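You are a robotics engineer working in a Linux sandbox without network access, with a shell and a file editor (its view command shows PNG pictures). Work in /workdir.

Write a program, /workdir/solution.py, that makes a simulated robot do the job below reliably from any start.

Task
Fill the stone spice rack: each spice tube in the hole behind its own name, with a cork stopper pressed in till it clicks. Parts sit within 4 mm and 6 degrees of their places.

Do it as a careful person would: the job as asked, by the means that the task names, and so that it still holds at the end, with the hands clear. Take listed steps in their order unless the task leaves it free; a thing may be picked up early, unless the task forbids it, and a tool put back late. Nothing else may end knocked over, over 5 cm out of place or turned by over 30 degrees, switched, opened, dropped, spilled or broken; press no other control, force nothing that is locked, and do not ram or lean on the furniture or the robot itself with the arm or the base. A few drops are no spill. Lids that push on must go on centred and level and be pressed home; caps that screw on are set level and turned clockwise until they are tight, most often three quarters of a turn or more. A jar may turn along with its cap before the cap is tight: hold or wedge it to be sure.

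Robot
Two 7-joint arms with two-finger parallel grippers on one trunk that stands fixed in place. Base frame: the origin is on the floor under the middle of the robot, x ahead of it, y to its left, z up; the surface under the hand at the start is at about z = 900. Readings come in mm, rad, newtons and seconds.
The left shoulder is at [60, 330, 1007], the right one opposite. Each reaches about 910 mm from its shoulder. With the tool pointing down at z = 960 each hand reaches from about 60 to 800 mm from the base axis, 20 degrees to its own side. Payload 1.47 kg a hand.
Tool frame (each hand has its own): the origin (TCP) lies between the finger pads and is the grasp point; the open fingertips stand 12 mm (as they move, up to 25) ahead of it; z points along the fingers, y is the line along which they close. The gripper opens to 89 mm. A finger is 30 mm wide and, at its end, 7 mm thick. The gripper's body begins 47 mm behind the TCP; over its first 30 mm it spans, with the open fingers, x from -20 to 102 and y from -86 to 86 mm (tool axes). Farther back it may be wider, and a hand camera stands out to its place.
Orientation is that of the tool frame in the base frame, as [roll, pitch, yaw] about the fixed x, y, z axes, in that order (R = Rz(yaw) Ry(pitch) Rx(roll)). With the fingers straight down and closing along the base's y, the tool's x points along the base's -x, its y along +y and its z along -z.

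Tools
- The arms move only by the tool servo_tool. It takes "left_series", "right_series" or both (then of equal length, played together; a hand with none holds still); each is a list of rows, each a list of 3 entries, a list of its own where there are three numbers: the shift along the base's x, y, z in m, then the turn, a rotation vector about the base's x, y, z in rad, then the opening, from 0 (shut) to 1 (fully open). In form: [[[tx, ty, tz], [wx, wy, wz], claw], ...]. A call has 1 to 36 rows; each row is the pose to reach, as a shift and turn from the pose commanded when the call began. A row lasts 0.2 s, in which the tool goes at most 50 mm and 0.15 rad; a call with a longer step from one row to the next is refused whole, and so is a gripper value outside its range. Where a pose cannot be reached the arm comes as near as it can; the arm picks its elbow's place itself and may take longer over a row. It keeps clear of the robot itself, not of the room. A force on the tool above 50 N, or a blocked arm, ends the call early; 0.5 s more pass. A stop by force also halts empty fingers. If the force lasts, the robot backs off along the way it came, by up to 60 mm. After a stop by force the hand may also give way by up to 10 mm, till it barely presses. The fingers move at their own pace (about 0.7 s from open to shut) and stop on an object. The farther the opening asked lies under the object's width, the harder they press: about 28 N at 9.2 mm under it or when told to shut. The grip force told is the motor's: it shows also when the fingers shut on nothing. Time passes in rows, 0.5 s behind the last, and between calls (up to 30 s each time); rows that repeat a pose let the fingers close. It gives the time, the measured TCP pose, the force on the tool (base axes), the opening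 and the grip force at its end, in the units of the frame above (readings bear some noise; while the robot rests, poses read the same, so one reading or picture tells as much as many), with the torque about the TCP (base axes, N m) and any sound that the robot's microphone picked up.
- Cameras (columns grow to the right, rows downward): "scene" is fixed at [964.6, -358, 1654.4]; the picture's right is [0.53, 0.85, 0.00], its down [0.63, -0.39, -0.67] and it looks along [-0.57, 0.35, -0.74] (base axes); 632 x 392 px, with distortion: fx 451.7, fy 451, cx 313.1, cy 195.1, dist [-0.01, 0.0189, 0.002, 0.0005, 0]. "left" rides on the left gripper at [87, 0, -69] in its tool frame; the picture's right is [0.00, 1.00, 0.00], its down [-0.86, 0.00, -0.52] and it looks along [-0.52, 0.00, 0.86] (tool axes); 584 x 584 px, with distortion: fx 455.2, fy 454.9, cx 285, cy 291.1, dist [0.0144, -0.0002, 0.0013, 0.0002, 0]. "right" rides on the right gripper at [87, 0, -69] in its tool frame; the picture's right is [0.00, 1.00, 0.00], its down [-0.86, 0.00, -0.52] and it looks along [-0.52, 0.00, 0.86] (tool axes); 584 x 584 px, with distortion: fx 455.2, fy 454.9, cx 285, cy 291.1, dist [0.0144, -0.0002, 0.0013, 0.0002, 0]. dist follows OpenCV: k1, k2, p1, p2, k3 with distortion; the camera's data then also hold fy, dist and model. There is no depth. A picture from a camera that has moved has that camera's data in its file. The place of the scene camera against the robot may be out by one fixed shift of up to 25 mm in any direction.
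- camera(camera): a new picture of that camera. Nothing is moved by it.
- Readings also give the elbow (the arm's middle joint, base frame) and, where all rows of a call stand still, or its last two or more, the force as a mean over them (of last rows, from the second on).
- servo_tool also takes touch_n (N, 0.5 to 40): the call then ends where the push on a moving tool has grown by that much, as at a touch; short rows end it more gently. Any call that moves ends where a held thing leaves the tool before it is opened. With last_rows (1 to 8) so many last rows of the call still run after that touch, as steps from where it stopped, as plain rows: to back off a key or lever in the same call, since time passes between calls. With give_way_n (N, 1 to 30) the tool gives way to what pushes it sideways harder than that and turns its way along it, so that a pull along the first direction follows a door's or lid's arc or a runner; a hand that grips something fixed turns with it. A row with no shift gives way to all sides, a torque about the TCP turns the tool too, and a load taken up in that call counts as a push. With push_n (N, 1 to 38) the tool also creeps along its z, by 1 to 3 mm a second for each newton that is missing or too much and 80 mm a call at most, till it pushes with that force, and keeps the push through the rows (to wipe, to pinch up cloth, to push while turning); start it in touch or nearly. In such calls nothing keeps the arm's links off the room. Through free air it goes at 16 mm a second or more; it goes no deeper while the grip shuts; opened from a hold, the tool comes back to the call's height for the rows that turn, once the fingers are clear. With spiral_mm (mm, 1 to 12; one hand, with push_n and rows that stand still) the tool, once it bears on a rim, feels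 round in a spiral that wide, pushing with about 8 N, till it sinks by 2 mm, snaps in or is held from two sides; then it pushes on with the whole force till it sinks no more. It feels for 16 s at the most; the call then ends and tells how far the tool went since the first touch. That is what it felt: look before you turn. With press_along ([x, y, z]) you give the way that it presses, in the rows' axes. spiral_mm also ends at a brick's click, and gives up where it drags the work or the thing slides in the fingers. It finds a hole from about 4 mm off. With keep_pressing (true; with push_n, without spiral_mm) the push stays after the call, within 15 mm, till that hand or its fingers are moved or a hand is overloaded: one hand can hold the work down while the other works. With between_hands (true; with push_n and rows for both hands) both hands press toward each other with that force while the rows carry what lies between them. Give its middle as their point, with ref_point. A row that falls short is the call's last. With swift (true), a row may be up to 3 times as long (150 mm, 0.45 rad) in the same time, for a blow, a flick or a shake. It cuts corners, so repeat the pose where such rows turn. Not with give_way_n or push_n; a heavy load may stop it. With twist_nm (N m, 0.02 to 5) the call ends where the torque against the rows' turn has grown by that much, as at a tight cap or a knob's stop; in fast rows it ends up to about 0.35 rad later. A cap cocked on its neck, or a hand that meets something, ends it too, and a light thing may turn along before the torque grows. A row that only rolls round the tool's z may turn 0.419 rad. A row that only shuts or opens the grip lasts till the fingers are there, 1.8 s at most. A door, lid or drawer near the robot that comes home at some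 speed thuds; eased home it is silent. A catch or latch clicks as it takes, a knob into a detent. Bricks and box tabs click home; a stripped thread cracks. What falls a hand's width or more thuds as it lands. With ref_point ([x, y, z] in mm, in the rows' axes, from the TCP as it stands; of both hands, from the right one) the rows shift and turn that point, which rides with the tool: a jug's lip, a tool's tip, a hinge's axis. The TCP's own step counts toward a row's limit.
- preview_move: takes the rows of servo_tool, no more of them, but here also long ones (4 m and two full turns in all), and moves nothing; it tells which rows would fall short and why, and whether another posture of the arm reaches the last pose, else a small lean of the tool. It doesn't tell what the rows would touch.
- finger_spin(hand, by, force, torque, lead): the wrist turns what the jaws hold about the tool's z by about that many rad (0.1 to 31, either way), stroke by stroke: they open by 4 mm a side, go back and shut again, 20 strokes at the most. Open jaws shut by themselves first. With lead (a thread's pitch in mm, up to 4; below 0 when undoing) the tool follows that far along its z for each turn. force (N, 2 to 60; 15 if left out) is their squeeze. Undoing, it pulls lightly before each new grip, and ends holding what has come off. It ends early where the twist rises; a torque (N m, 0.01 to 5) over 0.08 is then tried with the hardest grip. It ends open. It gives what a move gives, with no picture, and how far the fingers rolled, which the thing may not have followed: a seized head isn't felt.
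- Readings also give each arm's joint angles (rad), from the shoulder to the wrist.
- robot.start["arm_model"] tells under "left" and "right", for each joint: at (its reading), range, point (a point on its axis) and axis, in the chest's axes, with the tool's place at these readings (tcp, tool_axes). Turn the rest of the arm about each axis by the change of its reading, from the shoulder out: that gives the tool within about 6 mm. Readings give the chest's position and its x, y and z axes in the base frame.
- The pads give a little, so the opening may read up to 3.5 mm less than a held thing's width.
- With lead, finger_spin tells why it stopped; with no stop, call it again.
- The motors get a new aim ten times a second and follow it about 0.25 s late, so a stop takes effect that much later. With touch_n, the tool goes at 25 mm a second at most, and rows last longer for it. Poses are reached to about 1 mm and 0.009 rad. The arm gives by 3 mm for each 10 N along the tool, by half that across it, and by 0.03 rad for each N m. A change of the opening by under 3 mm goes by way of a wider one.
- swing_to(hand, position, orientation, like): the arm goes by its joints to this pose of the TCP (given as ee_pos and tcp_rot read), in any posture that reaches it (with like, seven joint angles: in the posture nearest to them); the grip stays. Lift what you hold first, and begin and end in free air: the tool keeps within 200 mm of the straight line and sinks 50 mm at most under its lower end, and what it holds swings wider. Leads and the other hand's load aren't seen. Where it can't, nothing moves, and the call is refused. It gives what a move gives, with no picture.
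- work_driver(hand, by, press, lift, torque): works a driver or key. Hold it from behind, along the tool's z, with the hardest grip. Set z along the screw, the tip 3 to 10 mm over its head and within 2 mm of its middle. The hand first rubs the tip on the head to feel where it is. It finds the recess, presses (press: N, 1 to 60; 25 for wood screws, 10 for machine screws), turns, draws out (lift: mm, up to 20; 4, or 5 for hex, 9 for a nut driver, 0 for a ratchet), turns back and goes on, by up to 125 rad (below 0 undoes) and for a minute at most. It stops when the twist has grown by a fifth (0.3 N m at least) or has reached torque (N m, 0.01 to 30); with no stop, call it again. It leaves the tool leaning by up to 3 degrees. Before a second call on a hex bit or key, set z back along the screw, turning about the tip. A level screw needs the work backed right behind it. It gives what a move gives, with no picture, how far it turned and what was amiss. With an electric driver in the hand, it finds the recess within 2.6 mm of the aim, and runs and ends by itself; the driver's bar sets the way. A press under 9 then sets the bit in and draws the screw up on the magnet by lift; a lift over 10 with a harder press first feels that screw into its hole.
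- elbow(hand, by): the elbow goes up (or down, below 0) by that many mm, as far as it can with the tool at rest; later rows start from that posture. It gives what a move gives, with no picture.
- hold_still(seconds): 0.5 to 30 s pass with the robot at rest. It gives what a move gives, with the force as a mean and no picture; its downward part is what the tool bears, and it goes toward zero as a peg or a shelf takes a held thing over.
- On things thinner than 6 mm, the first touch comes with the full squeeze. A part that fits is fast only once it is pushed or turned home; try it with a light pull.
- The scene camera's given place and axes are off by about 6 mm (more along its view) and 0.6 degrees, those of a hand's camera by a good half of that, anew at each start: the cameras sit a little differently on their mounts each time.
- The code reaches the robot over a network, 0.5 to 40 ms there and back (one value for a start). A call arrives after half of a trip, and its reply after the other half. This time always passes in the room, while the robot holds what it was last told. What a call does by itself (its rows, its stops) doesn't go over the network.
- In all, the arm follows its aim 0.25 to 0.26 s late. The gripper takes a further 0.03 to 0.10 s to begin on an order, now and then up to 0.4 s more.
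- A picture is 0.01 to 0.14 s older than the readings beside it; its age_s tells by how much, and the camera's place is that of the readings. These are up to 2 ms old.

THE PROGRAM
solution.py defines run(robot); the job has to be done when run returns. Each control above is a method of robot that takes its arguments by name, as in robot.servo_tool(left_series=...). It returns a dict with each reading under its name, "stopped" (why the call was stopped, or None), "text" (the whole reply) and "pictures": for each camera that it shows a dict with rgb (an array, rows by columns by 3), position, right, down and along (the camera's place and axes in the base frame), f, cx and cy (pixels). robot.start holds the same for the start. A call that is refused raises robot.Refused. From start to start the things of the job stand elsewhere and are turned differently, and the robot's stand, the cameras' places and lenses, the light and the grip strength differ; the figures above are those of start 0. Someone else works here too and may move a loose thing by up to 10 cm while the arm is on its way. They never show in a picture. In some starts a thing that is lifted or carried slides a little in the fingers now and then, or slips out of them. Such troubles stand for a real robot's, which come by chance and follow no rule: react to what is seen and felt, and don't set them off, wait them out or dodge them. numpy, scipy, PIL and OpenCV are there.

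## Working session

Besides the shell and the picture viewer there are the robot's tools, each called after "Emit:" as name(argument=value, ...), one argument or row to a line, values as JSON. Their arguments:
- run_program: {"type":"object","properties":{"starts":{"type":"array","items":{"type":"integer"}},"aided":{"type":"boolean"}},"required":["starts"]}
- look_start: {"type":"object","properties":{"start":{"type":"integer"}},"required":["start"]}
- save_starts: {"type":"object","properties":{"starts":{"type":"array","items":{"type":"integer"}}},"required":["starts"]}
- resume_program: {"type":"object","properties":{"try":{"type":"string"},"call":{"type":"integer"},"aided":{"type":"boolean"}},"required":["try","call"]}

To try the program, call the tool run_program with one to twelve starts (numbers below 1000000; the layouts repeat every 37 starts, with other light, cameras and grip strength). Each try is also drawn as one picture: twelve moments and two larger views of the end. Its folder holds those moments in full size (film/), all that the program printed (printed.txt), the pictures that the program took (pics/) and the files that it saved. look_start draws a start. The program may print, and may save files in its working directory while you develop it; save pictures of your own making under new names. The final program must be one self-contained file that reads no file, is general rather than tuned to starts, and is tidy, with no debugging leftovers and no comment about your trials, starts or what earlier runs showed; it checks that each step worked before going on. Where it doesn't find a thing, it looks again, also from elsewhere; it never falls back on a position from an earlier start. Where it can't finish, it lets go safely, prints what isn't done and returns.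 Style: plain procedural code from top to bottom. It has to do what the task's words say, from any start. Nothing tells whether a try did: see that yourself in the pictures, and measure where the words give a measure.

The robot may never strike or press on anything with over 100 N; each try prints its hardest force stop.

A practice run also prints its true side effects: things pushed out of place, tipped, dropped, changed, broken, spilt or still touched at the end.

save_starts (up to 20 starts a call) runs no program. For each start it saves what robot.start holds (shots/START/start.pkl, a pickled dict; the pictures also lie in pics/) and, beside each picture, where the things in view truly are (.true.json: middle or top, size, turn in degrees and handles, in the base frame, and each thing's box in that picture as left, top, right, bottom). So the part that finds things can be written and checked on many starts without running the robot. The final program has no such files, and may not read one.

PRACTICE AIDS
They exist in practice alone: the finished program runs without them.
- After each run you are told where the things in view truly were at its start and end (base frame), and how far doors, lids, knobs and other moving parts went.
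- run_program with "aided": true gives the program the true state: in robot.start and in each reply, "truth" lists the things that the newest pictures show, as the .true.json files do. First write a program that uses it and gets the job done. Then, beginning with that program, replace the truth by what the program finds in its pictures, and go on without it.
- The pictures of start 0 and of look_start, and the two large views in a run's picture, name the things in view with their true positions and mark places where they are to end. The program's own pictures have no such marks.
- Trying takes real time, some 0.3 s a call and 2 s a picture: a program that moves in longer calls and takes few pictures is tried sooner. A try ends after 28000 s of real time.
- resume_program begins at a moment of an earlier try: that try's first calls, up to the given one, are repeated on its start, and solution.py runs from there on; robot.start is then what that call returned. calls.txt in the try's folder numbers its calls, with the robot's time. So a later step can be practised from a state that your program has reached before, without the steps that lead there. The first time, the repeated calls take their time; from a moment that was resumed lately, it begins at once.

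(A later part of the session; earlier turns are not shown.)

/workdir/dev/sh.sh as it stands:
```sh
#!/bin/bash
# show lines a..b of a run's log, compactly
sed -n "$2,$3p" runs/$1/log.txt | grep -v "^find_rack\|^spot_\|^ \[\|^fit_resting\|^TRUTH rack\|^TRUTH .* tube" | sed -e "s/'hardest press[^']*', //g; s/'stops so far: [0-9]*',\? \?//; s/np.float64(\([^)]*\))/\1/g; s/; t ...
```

View /workdir/dev/v.jpg

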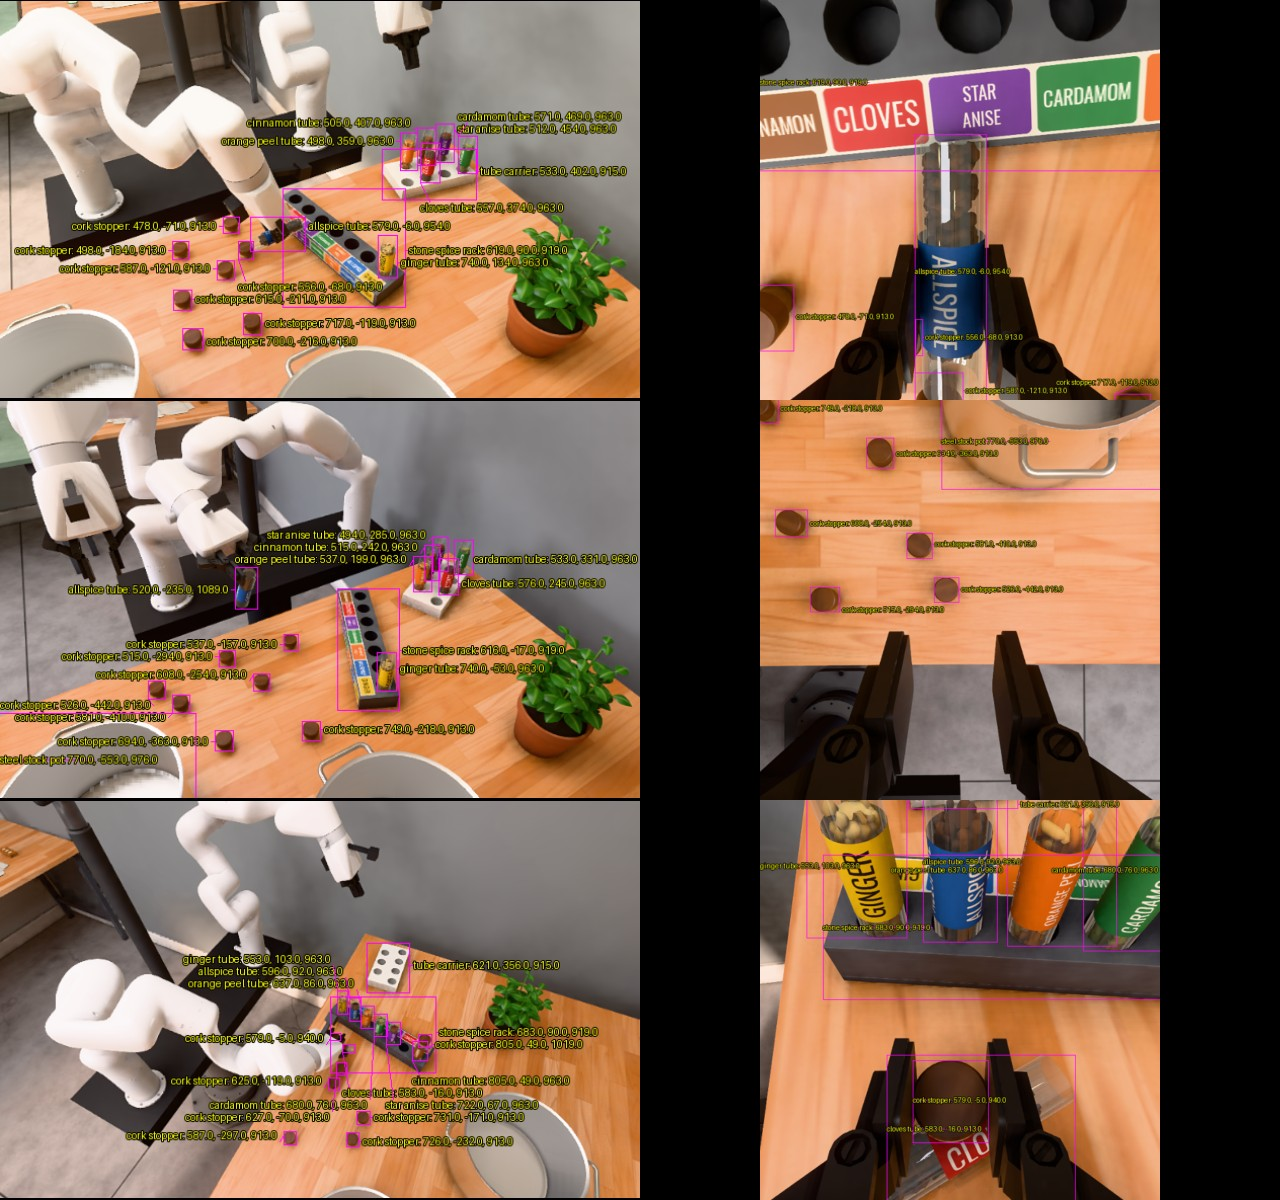

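```bash
cd /workdir && f() { sh dev/sh.sh $1 $2 $3 ${4:-120} | sed 's/ el \[[^]]*\] q \[[^]]*\]//; s/ F \[[^]]*\]//'; }; f 022_start457 856 960 200 | grep -v "^ #[0-9]* [lr] \[" | cut -c1-110 | head -40; echo; grep -n "^FALLEN\|^SETBACK\|^plan\|^DROPPED" runs/022_start459/log.txt | cut -c1-160 | tail -32 | head -26
```

```text
FALLEN allspice [659. 57.51 913.5 ] [-0.24 0.97 0. ] ('allspice tube', [656.0, 46.0, 934.0], 163.0, 65)
plan [2.86, 'left', 1.81, -0.31, 1.57]
 #614 l T4 [650.1 94.8 1019.7] [103.8 -17.8] g 45.7 
 #615 l T4 [650.2 95.1 955.4] [103.8 -17.8] g 45.7 
 #616 l T4 [648.7 94.7 930.8] [104.3 -18.4] g 45.7 
putting 0.0 [72. -42.]
 #629 swing l [510.7 -61.9 1189.5] [-35.9 68.3] g 26.8 
 #632 elbow l {'by': 150} [507.8 -67.9 1139.4] [-41.9 72. ] g 26.3 ['left hand out of reach, approached as far
 #634 swing l [509.1 -65.9 1189.9] [-42. 72.] g 26.3 
 #636 l T4 [507.6 -69.4 1109. ] [-42. 72.] g 26.3 
 #637 l T4 [507.5 -69.1 1073.3] [-42. 72.] g 26.3 
 #638 l T4 [504.8 -69. 1038.2] [-42. 72.] g 26.3 
 #639 l T4 [508.7 -69. 1007.8] [-41.9 72. ] g 26.3 
 #640 l T3 [509. -68.9 1007.1] [-42. 72.] g 26.3 ["stopped in row 2 (left hand): TOUCH
lower 913.6
putting 0.1 [72. -26.]
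 #646 swing l [544.3 -92.6 1191.2] [-36.4 72.2] g 26.3 
 #649 l T4 [615.9 -140.1 1036.9] [-26.1 72.1] g 26.3 
 #650 l T4 [614.6 -143. 1039. ] [-26. 72.1] g 26.3 
 #651 l T4 [615.3 -142.8 1007.7] [-26.1 72. ] g 26.3 
 #652 l T3 [615.4 -143.3 1007.2] [-26.2 72.1] g 26.3 ["stopped in row 2 (left hand): TOUCH
lower 913.7
putting 0.1 [72. -14.]
 #656 swing l [613.2 94. 1140.2] [-13.9 71.9] g 26.3 
 #657 l T4 [613.8 93.5 1070. ] [-13.9 71.9] g 26.3 
 #658 l T4 [613.4 93.9 1039.1] [-14. 71.9] g 26.3 
 #659 l T4 [614. 95.8 1008.7] [-14. 72.3] g 26.3 
 #660 l T3 [614.1 95.7 1007.4] [-13.9 72.3] g 26.3 ["stopped in row 3 (left hand): TOUCH
lower 914.0
putting 0.0 [72. -38.]
 #667 l T4 [567. -90.5 1040.1] [-37.9 72. ] g 26.3 
 #668 l T4 [565.7 -89.5 1007.9] [-38.3 72. ] g 26.3 
 #669 l T3 [566.6 -88.5 1007.4] [-38.3 72. ] g 26.3 ["stopped in row 3 (left hand): TOUCH
lower 913.9
putting 0.2 [72. -10.]
 #675 l T4 [555.6 104.7 1040.1] [-9.9 71.9] g 26.3 
 #676 l T4 [552.7 103. 1038.1] [-9.9 71.9] g 26.3 
 #677 l T4 [552.2 103.6 1007.3] [-10.4 72.3] g 26.3 
 #678 l T3 [552.4 103.6 1007.3] [-10.3 72.3] g 26.3 ["stopped in row 2 (left hand): TOUCH
lower 913.9

1886:FALLEN cloves [582.08  -3.51 913.5 ] [0.92 0.39 0.  ] ('cloves tube', [583.0, -2.0, 913.0], -68.0, 90)
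1887:plan [0.03, 'right', 0.4, 0.31, 0.0]
1939:FALLEN cloves [582.    -0.38 913.5 ] [0.91 0.42 0.  ] ('cloves tube', [583.0, 0.0, 913.0], -68.0, 90)
1940:plan [0.03, 'right', 0.44, 0.31, 0.0]
1993:FALLEN cloves [580.44  -0.27 913.5 ] [0.93 0.37 0.  ] ('cloves tube', [581.0, 1.0, 913.0], -67.0, 90)
1994:plan [0.03, 'right', 0.38, 0.31, 0.0]
2019:plan [1.29, 0.33, 0.17, 'cardamom', 'left', None]
2081:plan [0.04, 0.54, -0.73, 'cork', 'left', None]
2109:DROPPED cork [ 517.6 -170.6 1058.2]
2110:SETBACK a part slipped out of the fingers
2252:FALLEN cloves [582.78  -0.71 913.5 ] [0.93 0.36 0.  ] ('cloves tube', [584.0, 0.0, 913.0], -68.0, 90)
2253:plan [0.03, 'right', 0.37, 0.31, 0.0]
2304:FALLEN cloves [580.33   0.57 913.5 ] [0.93 0.36 0.  ] ('cloves tube', [580.0, 1.0, 913.0], -67.0, 90)
2305:plan [0.03, 'right', 0.37, 0.31, 0.0]
2356:FALLEN cloves [579.49  -3.53 913.5 ] [0.95 0.31 0.  ] ('cloves tube', [579.0, -2.0, 913.0], -68.0, 90)
2357:plan [0.04, 'right', 0.31, 0.31, 0.0]
2411:FALLEN cloves [579.79  -1.45 913.5 ] [0.96 0.27 0.  ] ('cloves tube', [581.0, 0.0, 913.0], -68.0, 90)
2412:plan [0.06, 'right', 0.27, 0.31, 0.0]
2464:FALLEN cloves [581.52  -1.95 913.5 ] [0.94 0.33 0.  ] ('cloves tube', [581.0, -1.0, 913.0], -68.0, 90)
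2465:plan [0.04, 'right', 0.34, 0.31, 0.0]
2523:FALLEN cork [ 615.91 -257.9   913.72] [ 0.8  -0.52  0.3 ] ('cork stopper', [616.0, -257.0, 914.0], -97.0, 73)
2524:plan [10.09, 'right', 0.52, 0.26, 0.0]
2581:FALLEN cork [551.09 -56.91 913.72] [ 0.78 -0.54  0.3 ] ('cork stopper', [551.0, -56.0, 914.0], -101.0, 73)
2582:plan [1.55, 'right', -0.61, -0.26, 1.27]
2600:SETBACK the right hand was held up on its way
2647:SETBACK the right hand was held up on its way
```

```bash
cd /workdir && grep -n "^FALLEN\|^SETBACK\|^plan\|^DROPPED" runs/022_start471/log.txt | cut -c1-160 | tail -12; grep -n "^FALLEN\|^SETBACK\|^plan\|^DROPPED" runs/022_start452/log.txt | cut -c1-160 | tail -22;  grep -n "^FALLEN\|^SETBACK\|^DROPPED" runs/022_start448/log.txt | cut -c1-160 | tail -32
```

```text
926:plan [0.93, 0.75, 0.17, 'cork', 'right', None]
984:plan [0.35, 0.65, -0.24, 'cork', 'right', None]
1048:plan [0.08, 0.54, 0.31, 'cork', 'right', None]
1074:DROPPED cork [ 517.5 -176.7 1012.2]
1075:SETBACK a part slipped out of the fingers
1117:FALLEN cork [ 528.37 -156.5   913.72] [0.13 0.95 0.3 ] ('cork stopper', [528.0, -157.0, 914.0], -31.0, 73)
1118:plan [1.53, 'right', 1.44, -0.26, 1.27]
1171:SETBACK the right hand was held up on its way
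1178:SETBACK the right hand was held up on its way
1185:SETBACK the right hand was held up on its way
1190:SETBACK the right hand was held up on its way
1194:SETBACK the right hand was held up on its way
1285:plan [0.07, 0.44, -0.31, 'cork', 'right', None]
1312:DROPPED cork [ 447.4 -452.6 1016.7]
1313:SETBACK a part slipped out of the fingers
1363:FALLEN cork [ 486.37 -456.85  913.72] [0.95 0.1  0.3 ] ('cork stopper', [487.0, -458.0, 914.0], -82.0, 73)
1364:plan [1.3, 'right', 0.1, -0.26, 1.27]
1438:FALLEN cork [ 508.54 -158.06  913.5 ] [0. 0. 1.] ('cork stopper', [508.0, -159.0, 913.0], -90.0, 0)
1440:plan [0.06, 0.54, 0.38, 'cork', 'right', None]
1492:plan [0.03, 0.44, 0.17, 'cork', 'right', None]
1511:SETBACK the fingers did not close on the part
1561:FALLEN cork [ 463.53 -304.07  913.5 ] [0. 0. 1.] ('cork stopper', [463.0, -305.0, 913.0], -66.0, 0)
1563:plan [0.03, 0.44, 0.17, 'cork', 'right', None]
1614:plan [0.15, 0.44, 0.31, 'cork', 'right', None]
1666:SETBACK a part is missing
1692:plan [0.34, 0.65, 0.03, 'cork', 'right', None]
1710:SETBACK the right hand was held up on its way
1740:plan [0.97, 0.65, -0.38, 'cork', 'right', None]
1756:SETBACK a part is no longer where it was
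2027:SETBACK a part is missing
2062:plan [1.3, 0.65, 0.38, 'cork', 'right', None]
2082:SETBACK the right hand was held up on its way
2111:plan [3.32, 0.65, -0.59, 'cork', 'right', None]
2128:SETBACK the right hand was held up on its way
282:DROPPED allspice [ 540.7 -192.4 1179.5]
283:SETBACK a part slipped out of the fingers
443:FALLEN allspice [ 551.13 -258.69  913.5 ] [ 0.2  -0.98  0.  ] ('allspice tube', [551.0, -259.0, 914.0], -168.0, 90)
653:SETBACK a part is no longer where it was
1127:SETBACK the left hand was held up on its way
1387:DROPPED cork [ 671.5 -343.  1025.3]
1388:SETBACK a part slipped out of the fingers
1841:DROPPED cork [ 430.2 -376.5 1029.2]
1842:SETBACK a part slipped out of the fingers
1892:FALLEN cork [ 517.95 -406.3   913.5 ] [0. 0. 1.] ('cork stopper', [518.0, -407.0, 913.0], -32.0, 0)
2061:SETBACK a part is missing
2102:SETBACK a part is no longer where it was
2333:SETBACK a part is missing
2498:SETBACK a part would not go in
2562:FALLEN cork [ 428.48 -233.45  913.5 ] [ 0.  0. -1.] ('cork stopper', [429.0, -233.0, 913.0], -63.0, 180)
2622:FALLEN cork [ 422.66 -234.57  915.  ] [0.41 0.91 0.  ] ('cork stopper', [422.0, -235.0, 915.0], -21.0, 90)
2700:FALLEN cork [ 427.27 -231.83  915.  ] [-0.45  0.9   0.  ] ('cork stopper', [428.0, -231.0, 915.0], 32.0, 90)
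2775:FALLEN cork [ 434.39 -227.38  913.72] [-0.37  0.88  0.3 ] ('cork stopper', [432.0, -229.0, 915.0], 38.0, 90)
2848:FALLEN cork [411.51 -20.59 913.72] [0.46 0.84 0.3 ] ('cork stopper', [412.0, -22.0, 915.0], -24.0, 90)
2892:SETBACK a part is missing
```

```bash
cd /workdir && f() { sh dev/sh.sh $1 $2 $3 400 | sed 's/ el \[[^]]*\] q \[[^]]*\]//; s/ g [0-9.]*//' | cut -c1-${4:-150}; }; f 022_start471 1140 1178 190 | tail -16; echo; f 022_start452 1700 1710; f 022_start452 2120 2128; echo; grep -n "^FALLEN\|^SETBACK\|^plan\|^DROPPED" runs/022_start459/log.txt | cut -c1-150 | head -34 | tail -28
```

```text
 #742 swing r [517.6 -134.8 1141.5] [23.5 31. ] F [0.1, 0.1, -0.9] 
 #743 r [517.7 -134.6 1091.9] [23.5 31. ] F [0.0, 0.5, 0.5] 
 #744 r [517.9 -135.3 1091.3] [23.5 30.9] F [0.8, -0.4, -0.4] 
 PIC 108 right
 #746 r [559.4 -114.9 1114.3] [23.6 18.6] F [-0.3, 0.0, 0.2] ['right hand out of reach, approached as far as the arm can: row 2 (row 2: joint 6 at its end (1 is at the shoulder); short by 8.
 #747 r [559.4 -114.6 1113.8] [23.5 18.6] F [0.7, 0.0, 0.3] ['right hand out of reach, approached as far as the arm can: row 1 (row 1: joint 6 at its end (1 is at the shoulder); short by 19.
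 #748 r [559.6 -114.9 1112.9] [23.5 18.5] F [-0.2, -0.9, 0.2] ['right hand out of reach, approached as far as the arm can: row 1 (row 1: joint 6 at its end (1 is at the shoulder); short by 1
 #749 r [559.6 -114.8 1112.9] [23.5 18.5] F [-0.6, -0.4, -0.2] ['right hand out of reach, approached as far as the arm can: row 1 (row 1: joint 6 at its end (1 is at the shoulder); short by 
SETBACK the right hand was held up on its way
 #750 r [559.7 -113.8 1113.8] [23.5 18.7] F [0.4, -0.1, 0.1] ['right hand out of reach, approached as far as the arm can: row 1 (row 1: joint 6 at its end (1 is at the shoulder); short by 40
 #751 r [560.1 -112. 1117. ] [23.6 19.4] F [-0.1, 0.3, 0.3] ['right hand out of reach, approached as far as the arm can: row 1 (row 1: joint 6 at its end (1 is at the shoulder); short by 38.
 #752 r [559.8 -110.4 1118.1] [23.6 19.6] F [0.4, 0.3, -1.1] ['right hand out of reach, approached as far as the arm can: row 1 (row 1: joint 6 at its end (1 is at the shoulder); short by 38
 #753 r [560.4 -108.9 1121. ] [23.5 20.3] F [-1.0, 0.0, 0.5] ['right hand out of reach, approached as far as the arm can: row 1 (row 1: joint 6 at its end (1 is at the shoulder); short by 36
 #754 r [561.2 -106.9 1125. ] [24.1 21.2] F [-0.2, -0.2, -0.5] ['right hand out of reach, approached as far as the arm can: row 1 (row 1: joint 6 at its end (1 is at the shoulder); short by 
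 #755 r [561.8 -105.4 1126.7] [24. 21.7] F [0.3, 0.1, -0.4] ['right hand out of reach, approached as far as the arm can: row 1 (row 1: joint 6 at its end (1 is at the shoulder); short by 36.
SETBACK the right hand was held up on its way

 #1064 r [850.8 -292.9 1081.4] [2. 36.5] F [-0.3, -0.4, -2.1] 
 #1065 r [849.4 -294.6 1093.1] [1.9 37.4] F [-0.2, -0.1, -0.2] 
 #1066 r T4 [849.4 -293.5 1083.7] [2. 37.] F [-0.4, -0.2, 0.7] 
 PIC 148 right
looks_like_cork [865.76 -295.06 900. ] 0.43 0.99999994 0.95833325
refit None [0. 0. -0.] 0.8
TRUTH cork [865.76 -295.06 900. ] [-0.24 0.94] 
 #1068 r T4 [856.4 -296.1 1055.8] [2. 36.9] F [-1.0, 0.0, -0.6] ["stopped in row 2 (right hand): TOUCH
 #1069 r T4 [856.5 -295.9 1055.9] [2. 36.9] F [-0.9, -0.6, 0.5] ["stopped in row 1 (right hand): TOUCH
 #1070 r T4 [856.6 -295.9 1056. ] [2. 36.9] F [-1.6, 0.0, 1.1] ["stopped in row 1 (right hand): TOUCH
SETBACK the right hand was held up on its way
 #1325 r [821.7 -294.9 1090.6] [-34.1 36.9] F [-0.4, -0.4, -0.2] 
 #1326 r T4 [825.1 -294.5 1081.8] [-34.1 37.2] F [0.0, 0.0, 0.1] 
 PIC 182 right
refit None [6.62 -1. -0. ] 0.71
TRUTH cork [865.96 -295.11 900. ] [-0.04 0.89] 
 #1328 r T4 [836.5 -293.7 1050.9] [-34. 36.9] F [-2.5, 0.2, 1.6] ["stopped in row 2 (right hand): TOUCH
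 #1329 r T4 [836.8 -293.4 1050.3] [-33.8 37.1] F [-3.0, 0.9, 0.6] ["stopped in row 1 (right hand): TOUCH
 #1330 r T4 [837.6 -292.6 1050.2] [-33.6 37.2] F [-2.4, -0.5, 1.7] ["stopped in row 1 (right hand): TOUCH
SETBACK the right hand was held up on its way

441:plan [0.02, 'right', 0.68, 0.31, 0.0]
494:FALLEN cloves [700.95 -41.01 913.5 ] [0.9  0.43 0.  ] ('cloves tube', [702.0, -40.0, 914.0], -64.0, 90)
495:plan [0.01, 'right', 0.45, 0.31, 0.0]
510:SETBACK a part slipped out of the fingers
673:FALLEN cloves [722.97 -29.25 913.5 ] [0.89 0.45 0.  ] ('cloves tube', [724.0, -28.0, 914.0], -63.0, 90)
674:plan [0.07, 'right', 0.47, 0.37, 0.0]
728:FALLEN cloves [700.36 -40.12 913.5 ] [ 1.  -0.1  0. ] ('cloves tube', [701.0, -39.0, 914.0], -96.0, 90)
729:plan [0.16, 'right', -0.1, 0.31, 0.0]
782:FALLEN cloves [701.25 -39.2  913.5 ] [ 0.99 -0.12  0.  ] ('cloves tube', [702.0, -39.0, 914.0], -96.0, 90)
783:plan [0.16, 'right', -0.12, 0.31, 0.0]
799:SETBACK a part slipped out of the fingers
953:FALLEN cloves [703.97 -62.5  913.5 ] [ 0.97 -0.23  0.  ] ('cloves tube', [704.0, -61.0, 914.0], -101.0, 90)
954:plan [0.18, 'right', -0.24, 0.31, 0.0]
1012:FALLEN cloves [701.66 -43.31 913.5 ] [0.53 0.85 0.  ] ('cloves tube', [701.0, -41.0, 913.0], -36.0, 90)
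1013:plan [0.2, 'right', 1.01, 0.31, 0.0]
1067:FALLEN cloves [699.66 -41.59 913.5 ] [0.63 0.77 0.  ] ('cloves tube', [700.0, -39.0, 913.0], -36.0, 90)
1068:plan [0.27, 'right', 0.89, 0.31, 0.0]
1122:FALLEN cloves [699.99 -36.65 913.5 ] [0.5  0.86 0.  ] ('cloves tube', [700.0, -36.0, 913.0], -36.0, 90)
1123:plan [0.21, 'right', 1.04, 0.31, 0.0]
1173:FALLEN cloves [696.28 -39.91 913.5 ] [0.49 0.87 0.  ] ('cloves tube', [697.0, -40.0, 913.0], -35.0, 90)
1174:plan [0.22, 'right', 1.06, 0.31, 0.0]
1372:plan [0.01, 0.44, 0.1, 'star anise', 'left', None]
1422:plan [0.01, 0.44, -0.03, 'orange peel', 'left', None]
1470:plan [0.01, 0.44, 0.1, 'allspice', 'left', None]
1519:plan [0.01, 0.44, -0.1, 'ginger', 'left', None]
1568:plan [0.74, 0.75, -0.8, 'cork', 'left', None]
1627:plan [0.04, 0.54, -0.59, 'cork', 'left', None]
1637:SETBACK a part is no longer where it was
```

```bash
cd /workdir && f() { sh dev/sh.sh $1 $2 $3 400 | sed 's/ F \[[^]]*\]//; s/ g [0-9.]*//' | cut -c1-${4:-150}; }; f 022_start471 1118 1168 130 | grep "#" | tail -34; grep -h "^pot" runs/022_start452/log.txt; grep -l "at its end" runs/0{16,17,18,21,22}*/log.txt
```

```text
 #712 r T4 [529.7 -145.7 929.6] [82.2 -15.3] el [191 -303 1274] q [0.01 0.3 0.51 1.79 -0.37 1.28 -0.77] 
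 #713 r [529.6 -145.7 929.3] [82.2 -15.3] el [191 -303 1274] q [0.01 0.3 0.51 1.79 -0.37 1.28 -0.77] 
 #714 r [528.7 -146.1 1000.3] [82.2 -15.3] el [178 -302 1281] q [0.02 0.25 0.52 1.66 -0.33 1.45 -0.83] 
 #715 r [531.6 -144.8 1088.1] [82.2 -15.3] el [182 -300 1278] q [0.06 0.27 0.52 1.38 -0.34 1.7 -0.88] 
 #716 r [533. -138.2 1088. ] [65.1 5.5] el [122 -312 1299] q [-0.1 0.06 0.47 1.66 0.04 1.36 -0.77] 
 #717 r [535.7 -134. 1090.1] [47.7 26.5] el [51 -304 1304] q [-0.21 -0.21 0.47 2.03 0.42 0.94 -0.75] 
 #718 r [536.4 -128.4 1089.2] [30.6 47.5] el [-4 -298 1296] q [-0.11 -0.39 0.49 2.38 0.78 0.37 -0.74] 
 #719 r [538.7 -124.1 1089.8] [22.1 57.7] el [0 -304 1296] q [0.02 -0.35 0.51 2.46 0.99 -0.01 -0.78] 
 #720 r T4 [537.5 -125.5 1013.6] [22.1 57.7] el [78 -354 1303] q [1.13 -0.2 -0.53 2.61 0.65 -0.39 -0.59] 
 #721 r T4 [538.3 -124.4 972.3] [22.1 57.7] el [100 -327 1306] q [1.29 -0.07 -0.81 2.68 0.22 -0.51 -0.19] 
 #722 r T4 [539.9 -123.1 943.2] [21.9 57.7] el [114 -287 1296] q [1.26 0.09 -0.85 2.69 -0.03 -0.61 0.09] 
 #723 r T3 [539.6 -123.5 928.9] [21.7 58. ] el [126 -267 1289] q [1.2 0.16 -0.83 2.69 -0.1 -0.67 0.18] ["stopped in row 9 (right h
 #724 r [539.6 -123.5 928.9] [21.8 57.9] el [126 -267 1289] q [1.2 0.16 -0.83 2.69 -0.1 -0.67 0.18] 
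 #725 r [539.5 -123.2 1044.7] [21.8 57.8] el [64 -349 1303] q [0.9 -0.22 -0.25 2.49 1.1 -0.3 -0.97] 
 #726 r [540. -124.2 1090.8] [21.7 58. ] el [72 -354 1305] q [1.05 -0.22 -0.39 2.14 2.12 -0.35 -2.06] 
 #727 r [533.8 -126. 1125.9] [21.9 51.3] el [102 -362 1299] q [1.58 -0.22 -0.91 1.84 2.53 -0.61 -2.57] 
 #728 r [528.3 -130.7 1165.7] [22.8 44.4] el [129 -353 1296] q [2.09 -0.22 -1.41 1.54 2.68 -0.89 -2.78] 
 #729 r [528.8 -131.1 1216.6] [22.8 44.3] el [167 -355 1281] q [2.4 -0.34 -1.52 1.32 2.48 -1.11 -2.71] 
 #730 swing r [528.9 -131.7 1216. ] [22.7 44.4] el [132 -310 1294] q [-0.16 0.09 0.63 1.28 3.05 -1.02 -3.07] 
 #731 r [529.4 -128.9 1165.4] [22.4 44. ] el [110 -314 1301] q [-0.57 0.02 1.01 1.5 3.08 -0.86 -3.08] 
 #732 r [522.5 -130.1 1203.4] [23. 37.9] el [170 -323 1280] q [-0.39 0.26 1.12 1.19 2.74 -1.18 -2.88] 
 #733 r [524.1 -130.1 1252.3] [23. 37.7] el [212 -295 1262] q [-0.08 0.44 1.07 0.78 2.5 -1.46 -2.87] 
 #734 swing r [524. -129.6 1252.4] [23.3 37.6] el [199 -279 1265] q [0.24 0.36 0.35 0.73 2.95 -1.41 -3.06] 
 #735 r [524.4 -131. 1203.2] [23.1 37.7] el [160 -304 1288] q [-0. 0.19 0.54 1.16 2.98 -1.16 -3.04] 
 #736 r [516. -133.2 1238.2] [23.2 31. ] el [236 -253 1234] q [0.26 0.55 0.54 0.46 2.74 -1.64 -3.02] 
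 #737 r [516. -133.2 1238.1] [23.2 31. ] el [233 -255 1234] q [0.26 0.55 0.54 0.47 2.74 -1.64 -3.02] 
 #739 r [514.4 -133.1 1128.8] [23. 31.1] el [160 -319 1286] q [-0.32 0.21 0.92 1.4 2.88 -1.08 -2.94] 
 #740 r [516.1 -135. 1090. ] [23.1 31. ] el [156 -327 1291] q [-0.47 0.2 1.06 1.55 2.84 -0.97 -2.91] 
 #741 r [517.3 -134.3 1141.2] [23.5 30.9] el [180 -335 1280] q [-0.47 0.32 1.22 1.35 2.68 -1.16 -2.83] 
 #742 swing r [517.6 -134.8 1141.5] [23.5 31. ] el [160 -307 1291] q [0. 0.18 0.5 1.32 3.01 -1.12 -3.06] 
 #743 r [517.7 -134.6 1091.9] [23.5 31. ] el [151 -312 1288] q [-0.19 0.15 0.68 1.52 3. -0.96 -3.04] 
 #744 r [517.9 -135.3 1091.3] [23.5 30.9] el [150 -313 1291] q [-0.18 0.15 0.68 1.52 3. -0.96 -3.04] 
 #746 r [559.4 -114.9 1114.3] [23.6 18.6] el [282 -236 1180] q [0.25 0.81 0.79 0.47 2.49 -1.64 -2.96] ['right hand out of reach, a
 #747 r [559.4 -114.6 1113.8] [23.5 18.6] el [284 -232 1181] q [0.25 0.82 0.79 0.46 2.48 -1.65 -2.97] ['right hand out of reach, a
pot [ 772.5 -602.5  900. ]
runs/017_start220/log.txt
runs/022_start471/log.txt
```

```bash
cd /workdir && wc -l src/*.py && cat src/00_head.py src/30_motion.py
```

```text
   90 src/00_head.py
  134 src/10_camera.py
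  108 src/15_shapes.py
  149 src/20_rack.py
  225 src/30_motion.py
  423 src/40_seeing.py
  140 src/45_fallen.py
  277 src/50_planning.py
  241 src/60_handling.py
   97 src/70_job.py
 1884 total
"""Fills the stone spice rack: each tube into the hole behind its name, then a cork pressed into each tube.

Lengths are in mm, angles in rad, places in the robot's base frame. The hands work leaning away from
the robot with their cameras on top: that gives them more reach, and the cameras look straight down.
A hand's attitude is a heading (the way it points, seen from above) and a tilt (from straight down).
"""
import itertools

import cv2
import numpy as np
from scipy.ndimage import gaussian_filter1d
from scipy.optimize import least_squares, linear_sum_assignment
from scipy.spatial.transform import Rotation

UP = np.array([0.0, 0.0, 1.0])
TABLE = 900.0

# The rack, in its own frame.
LABELS = {"cinnamon": (150, 90, 35), "cloves": (220, 40, 35), "star anise": (125, 60, 160),
          "cardamom": (55, 140, 75), "orange peel": (245, 125, 45), "allspice": (50, 110, 190),
          "ginger": (245, 205, 70)}
# How the tubes look in light that gives the table this colour: the label on the side, and the spice from above.
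WOOD = (220, 143, 87)
LOOKS = {"cinnamon": [(95, 50, 15), (125, 75, 55)], "cloves": [(130, 35, 20), (80, 60, 45)],
         "star anise": [(70, 25, 75), (100, 65, 50)], "cardamom": [(40, 70, 25), (125, 125, 70)],
         "orange peel": [(135, 60, 10), (195, 110, 55)], "allspice": [(35, 55, 90), (85, 70, 55)],
         "ginger": [(145, 105, 10), (165, 135, 80)]}
RACK_HALF = np.array([157.5, 37.5])
RACK_TOP = TABLE + 38
PITCH = 43.0
HOLES = np.array([(PITCH * k, 14.2) for k in range(-3, 4)])
HOLE_RADIUS = 14.3
HOLE_FLOOR = TABLE + 8
STRIP = (-34.8, -6.1)
LABEL_HALF = 20.0
# Discs that cover the rack as seen from above: x, y, radius.
RACK_DISCS = [(x, 0, 41.5) for x in np.linspace(-117, 117, 8)] + [
    (i * x, j * y, radius) for x, y, radius in ((139, 19, 20), (152, 32, 7)) for i in (1, -1) for j in (1, -1)]

# The parts. band: radius, lower and upper height and top bevel of what shows best (a tube's label, a cork's head).
# top: the height of the surface that shows from above (the spice, the cork's top).
# grip: the height at which the tool's axis crosses the part's; ahead: how far that lies ahead of the TCP.
# seat: the height of the part's foot when it is in place. open, loose: finger gaps to take it and to let go.
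# pushes: the forces (N) with which it is pushed home, the gentlest first.
# rests: how it may lie after a fall, as the lean of its axis and the height of its band's middle.
# tilts: the range of the hand's tilt in which it can be stood on the table.
TUBE = {"radius": 13.5, "height": 110.0, "band": (13.6, 41.5, 86.0, 0.0), "top": 74.0, "grip": 88.0,
        "ahead": 7.0, "seat": HOLE_FLOOR, "open": 36.0, "loose": 33.0, "pushes": (7, 12),
        "rests": [(np.pi / 2, 13.5)], "tilts": (-0.66, 1.26)}
CORK = {"radius": 15.0, "height": 27.0, "band": (15.0, 15.7, 26.0, 1.25), "top": 27.0, "grip": 20.5,
        "ahead": 15.5, "seat": HOLE_FLOOR + 97, "open": 39.5, "loose": 36.0, "pushes": (7, 12, 20),
        "rests": [(0.0, 20.85), (1.27, 15.9), (np.pi / 2, 15.0), (np.pi, 6.15)], "tilts": (-0.46, 1.02)}
CARRIER_TOP = TABLE + 30
POT_RADIUS, POT_TOP, POT_HANDLE = 118.0, TABLE + 150, 45.0
PLANT_RADIUS, PLANT_TOP = 100.0, TABLE + 240

# The robot.
SIDES = {"left": 1, "right": -1}
SHOULDERS = {"left": np.array([60.0, 330.0, 1007.0]), "right": np.array([60.0, -330.0, 1007.0])}
WRIST_BEHIND, WRIST_ASIDE, ARM_SPAN = 247.0, 76.0, 632.0
PARKING = {"left": np.array([480.0, 340.0, 1200.0]), "right": np.array([480.0, -450.0, 1200.0])}
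ELBOW_ASIDE = 410.0
FULL_GAP = 89.0
CAMERA_AT = np.array([87.0, 0.0, -69.0])
CAMERA_AXES = np.array([[0, -0.8556, -0.5176], [1, 0, 0], [0, -0.5176, 0.8556]])
LOOK_TILT = np.radians(31)
HAND_BOXES = [((-28, -55, -80), (28, 55, -47)), ((-38, -55, -160), (38, 55, -80)),
              ((-60, -40, -125), (-28, 40, -85)), ((28, -30, -110), (110, 30, -58)),
              ((-48, -48, -300), (48, 48, -160)), ((-128, -92, -295), (-48, 92, -198))]
FREE_HEIGHT = TABLE + 190
CARRY_HEIGHT = TABLE + 240
SURVEY_HEIGHT = TABLE + 340
TILTS = np.radians([6, 13, 19, 25, 31, 37, 43, 49, 55, 60])
HEADINGS = np.radians(np.arange(-150, 151, 4))

# When to give up: steps in all, and setbacks in a row.
MOST_STEPS, MOST_SETBACKS = 70, 6


class Setback(Exception):
    """A step did not work out; the program looks again and goes on from what it finds."""


def finger_boxes(gap):
    """One finger with its links as boxes in the tool frame."""
    inner, tip = gap / 2, np.sqrt(55.0 ** 2 - (gap / 2 - 9) ** 2) - 29.9
    return [((-15, inner, tip - 8), (15, inner + 7, tip)),
            ((-16, inner, tip - 48), (16, inner + 13.5, tip - 8)),
            ((-19, inner, tip - 62), (19, inner + 32, tip - 42)),
            ((-12, inner + 10, tip - 85), (12, 60 + 0.6 * inner, tip - 55))]
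# ---------------------------------------------------------------- moving


def tool_axes(heading, tilt):
    x = np.cos(tilt) * flat(heading) + np.sin(tilt) * UP
    z = np.sin(tilt) * flat(heading) - np.cos(tilt) * UP
    return np.stack([x, np.cross(z, x), z], 1)


def attitude(axes):
    """Heading and tilt of these tool axes."""
    return np.arctan2(axes[0, 1], -axes[1, 1]), np.arctan2(axes[2, 0], -axes[2, 2])


def other_hand(hand):
    return "left" if hand == "right" else "right"


def hand_for(place, usual="right"):
    """The hand on the side of this place; near the middle, the usual one."""
    return usual if abs(place[1]) < 130 else "left" if place[1] > 0 else "right"


def bearing(hand, place):
    return np.arctan2(place[1] - SHOULDERS[hand][1], place[0] - SHOULDERS[hand][0])


def stretch(hand, place, pointing):
    """How far the arm has to span for a TCP at this place with the fingers pointing this way."""
    to_wrist = place - WRIST_BEHIND * pointing - SHOULDERS[hand]
    along = (to_wrist * pointing).sum(-1)
    return np.hypot(along, np.sqrt(np.maximum((to_wrist ** 2).sum(-1) - along ** 2, 0)) - WRIST_ASIDE)


def within_reach(hand, place, axes):
    """The place, drawn toward the shoulder as far as the arm's span requires."""
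    for _ in range(200):
        if stretch(hand, place, axes[:, 2]) <= ARM_SPAN:
            break
        place = place - 3 * flat(bearing(hand, place - WRIST_BEHIND * axes[:, 2]))
    return place


def order(job, control, **arguments):
    reply = getattr(job["robot"], control)(**arguments)
    job["now"].update(reply)
    log_reply(job, control, arguments, reply)
    return reply


def hand_pose(job, hand):
    return (np.array(job["now"][hand + "_ee_pos"], float),
            Rotation.from_euler("xyz", job["now"][hand + "_tcp_rot"]).as_matrix())


def finger_gap(job, hand):
    return job["now"][hand + "_finger_gap"]


def play(job, hand, shifts, turns, **options):
    rows = [[(shift / 1000).tolist(), turn.tolist(), job["gap"][hand] / FULL_GAP] for shift, turn in zip(shifts, turns)]
    reply = order(job, "servo_tool", **{hand + "_series": rows}, **options)
    job["clicked"] |= "snap" in reply["text"] or "click" in reply["text"]
    return reply


def stay(job, hand, rows=1, **options):
    return play(job, hand, np.zeros((rows, 3)), np.zeros((rows, 3)), **options)


def set_gap(job, hand, gap):
    job["gap"][hand] = gap
    stay(job, hand)


def move(job, hand, path, axes=None, step=45.0, settle=1, **options):
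    """Takes the TCP along the path while it turns to the axes (if given). Tells whether it got through unstopped.

    A long way is gone in stages, so that the elbow can be brought in before it swings out far.
    """
    place, now = hand_pose(job, hand)
    corners = np.vstack([place, path])
    distances = np.r_[0, np.cumsum(np.linalg.norm(np.diff(corners, axis=0), axis=1) + 1e-6)]
    first, last = np.array(attitude(now)), np.array(attitude(now if axes is None else axes))
    count = int(max(distances[-1] / step, np.linalg.norm(last - first) / 0.125)) + 1
    stride = (distances[-1] + 150 * np.linalg.norm(last - first)) / count
    done = 0
    while done < count:
        if done:
            mind_elbow(job, hand)
        room = max(0.75 * (ELBOW_ASIDE - abs(job["now"][hand + "_elbow"][1])), 45)
        upto = min(done + int(np.clip(round(room / stride), 1, 24)), count)
        shares = np.minimum(np.arange(done + 1, upto + 1 + settle * (upto == count)) / count, 1)
        place, now = hand_pose(job, hand)
        shifts = np.stack([np.interp(shares * distances[-1], distances, line) for line in corners.T], 1) - place
        turns = np.array([Rotation.from_matrix(tool_axes(*(first + share * (last - first))) @ now.T).as_rotvec()
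                          for share in shares]) * (axes is not None)
        lead_in = int(max(np.linalg.norm(shifts[0]) / 48, np.linalg.norm(turns[0]) / 0.14)) + 2
        shifts, turns = (np.vstack([np.linspace(0, rows[0], lead_in)[1:-1], rows]) for rows in (shifts, turns))
        if play(job, hand, shifts, turns, **options)["stopped"]:
            return False
        done = upto
    return True


def is_at(job, hand, place, axes, slack):
    now_place, now_axes = hand_pose(job, hand)
    return (np.linalg.norm(now_place - place) < slack
            and Rotation.from_matrix(now_axes @ axes.T).magnitude() < 0.01 * slack)


def check_hold(job, hand):
    """Raises a setback if the hand has lost what it held."""
    held = job["held"][hand]
    if held and finger_gap(job, hand) < 2 * held["part"]["radius"] - 6:
        held["thing"]["foot"] = hand_pose(job, hand)[0]
        job["held"][hand] = None
        lose(job, held["thing"], "a part slipped out of the fingers")


def reach(job, hand, path, axes, slack=3.0, **options):
    """Moves through free air and makes sure that the hand gets there with its load."""
    path = np.atleast_2d(path)
    for _ in range(3):
        move(job, hand, path, axes, **options)
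        check_hold(job, hand)
        if is_at(job, hand, path[-1], axes, slack):
            return
        if np.linalg.norm(job["now"][hand + "_ft_force"]) > 4 or "blocked" in str(job["now"]["stopped"]):
            break
        path = path[min(np.argmin(np.linalg.norm(path - hand_pose(job, hand)[0], axis=1)) + 1, len(path) - 1):]
    raise Setback(f"the {hand} hand was held up on its way")


def way_up(hand, place, axes, height):
    """The path from a place straight up to a height; it bends toward the shoulder where the arm's reach ends."""
    return np.array([within_reach(hand, at_height(place, z), axes)
                     for z in np.linspace(place[2], max(height, place[2]), 9)])


def safe_height(job, hand):
    held = job["held"][hand]
    return CARRY_HEIGHT if held and held["part"] is TUBE else FREE_HEIGHT


def rise(job, hand):
    place, axes = hand_pose(job, hand)
    if place[2] < safe_height(job, hand) - 3:
        move(job, hand, way_up(hand, place, axes, safe_height(job, hand))[1:], step=25, settle=0)
        check_hold(job, hand)


def travel(job, hand, place, axes):
    """Goes to a pose above everything that stands on the table, with the other hand out of the way."""
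    if job["working"] == other_hand(hand):
        park(job, other_hand(hand))
    job["working"] = hand
    rise(job, hand)
    (start, before), goal = hand_pose(job, hand), at_height(place, max(place[2], safe_height(job, hand)))
    goal = within_reach(hand, goal, axes)
    for share in (0.25, 0.5, 0.75):
        between = start + share * (goal - start)
        turned = tool_axes(*np.average([attitude(before), attitude(axes)], 0, (1 - share, share)))
        if stretch(hand, between, turned[:, 2]) > ARM_SPAN + 3:
            move(job, hand, within_reach(hand, between, turned), turned, settle=0)
    reach(job, hand, goal, axes, 5.0)
    mind_elbow(job, hand)


def swing(job, hand, place, axes, angles):
    """Takes the arm by its joints to this pose, in the posture nearest to these angles. Tells whether it went."""
    try:
        order(job, "swing_to", hand=hand, position=place.tolist(), like=list(map(float, angles)),
              orientation=Rotation.from_matrix(axes).as_euler("xyz").tolist())
    except job["robot"].Refused:
        return False
    return True


def arm_bearing(job, hand):
    """The way from the shoulder to the wrist, seen from above."""
    place, axes = hand_pose(job, hand)
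    return bearing(hand, place - WRIST_BEHIND * axes[:, 2])


def elbow_aside(job, hand):
    """How far the elbow has swung outward from over the line from shoulder to wrist."""
    outward = flat(arm_bearing(job, hand) + SIDES[hand] * np.pi / 2)
    return (job["now"][hand + "_elbow"] - SHOULDERS[hand]) @ outward


def tuck_elbow(job, hand):
    """Untwists the shoulder and puts the elbow just inside that line; for a wide swing the hand goes up first."""
    angles = job["now"][hand + "_joint angles"]
    lean, lift = angles[1] * np.cos(angles[2]), np.outer((0.5, 1), 50 * UP)
    inward, wide = 0.35 * np.sign(lean), abs(angles[2]) > 1
    if wide:
        play(job, hand, lift, 0 * lift)
    swing(job, hand, *hand_pose(job, hand), [inward - SIDES[hand] * arm_bearing(job, hand), lean, -inward, *angles[3:]])
    if wide:
        play(job, hand, -lift, 0 * lift)


def mind_elbow(job, hand):
    """Keeps the elbow high and close to the robot, since there may be a wall beside it."""
    place, axes = hand_pose(job, hand)
    if abs(elbow_aside(job, hand)) > 110 and place[2] > FREE_HEIGHT - 60:
        order(job, "elbow", hand=hand, by=150)
    far_out = abs(job["now"][hand + "_elbow"][1]) > ELBOW_ASIDE - 45 and elbow_aside(job, hand) > -20
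    if (far_out or abs(job["now"][hand + "_joint angles"][2]) > 1) and place[2] > safe_height(job, hand) - 15 \
            and stretch(hand, place + 50 * UP, axes[:, 2]) < ARM_SPAN - 25:
        tuck_elbow(job, hand)


def park(job, hand):
    job["working"] = None
    rise(job, hand)
    move(job, hand, PARKING[hand], tool_axes(0, held_tilt(job, hand)), settle=0)


def unfold(job, hand):
    """Swings the arm to its parking place, elbow up and camera on top."""
    if not swing(job, hand, PARKING[hand], tool_axes(0, LOOK_TILT), [0, -0.7, 0, 2.1, 0, 1.4, 0]):
        park(job, hand)
    mind_elbow(job, hand)
```

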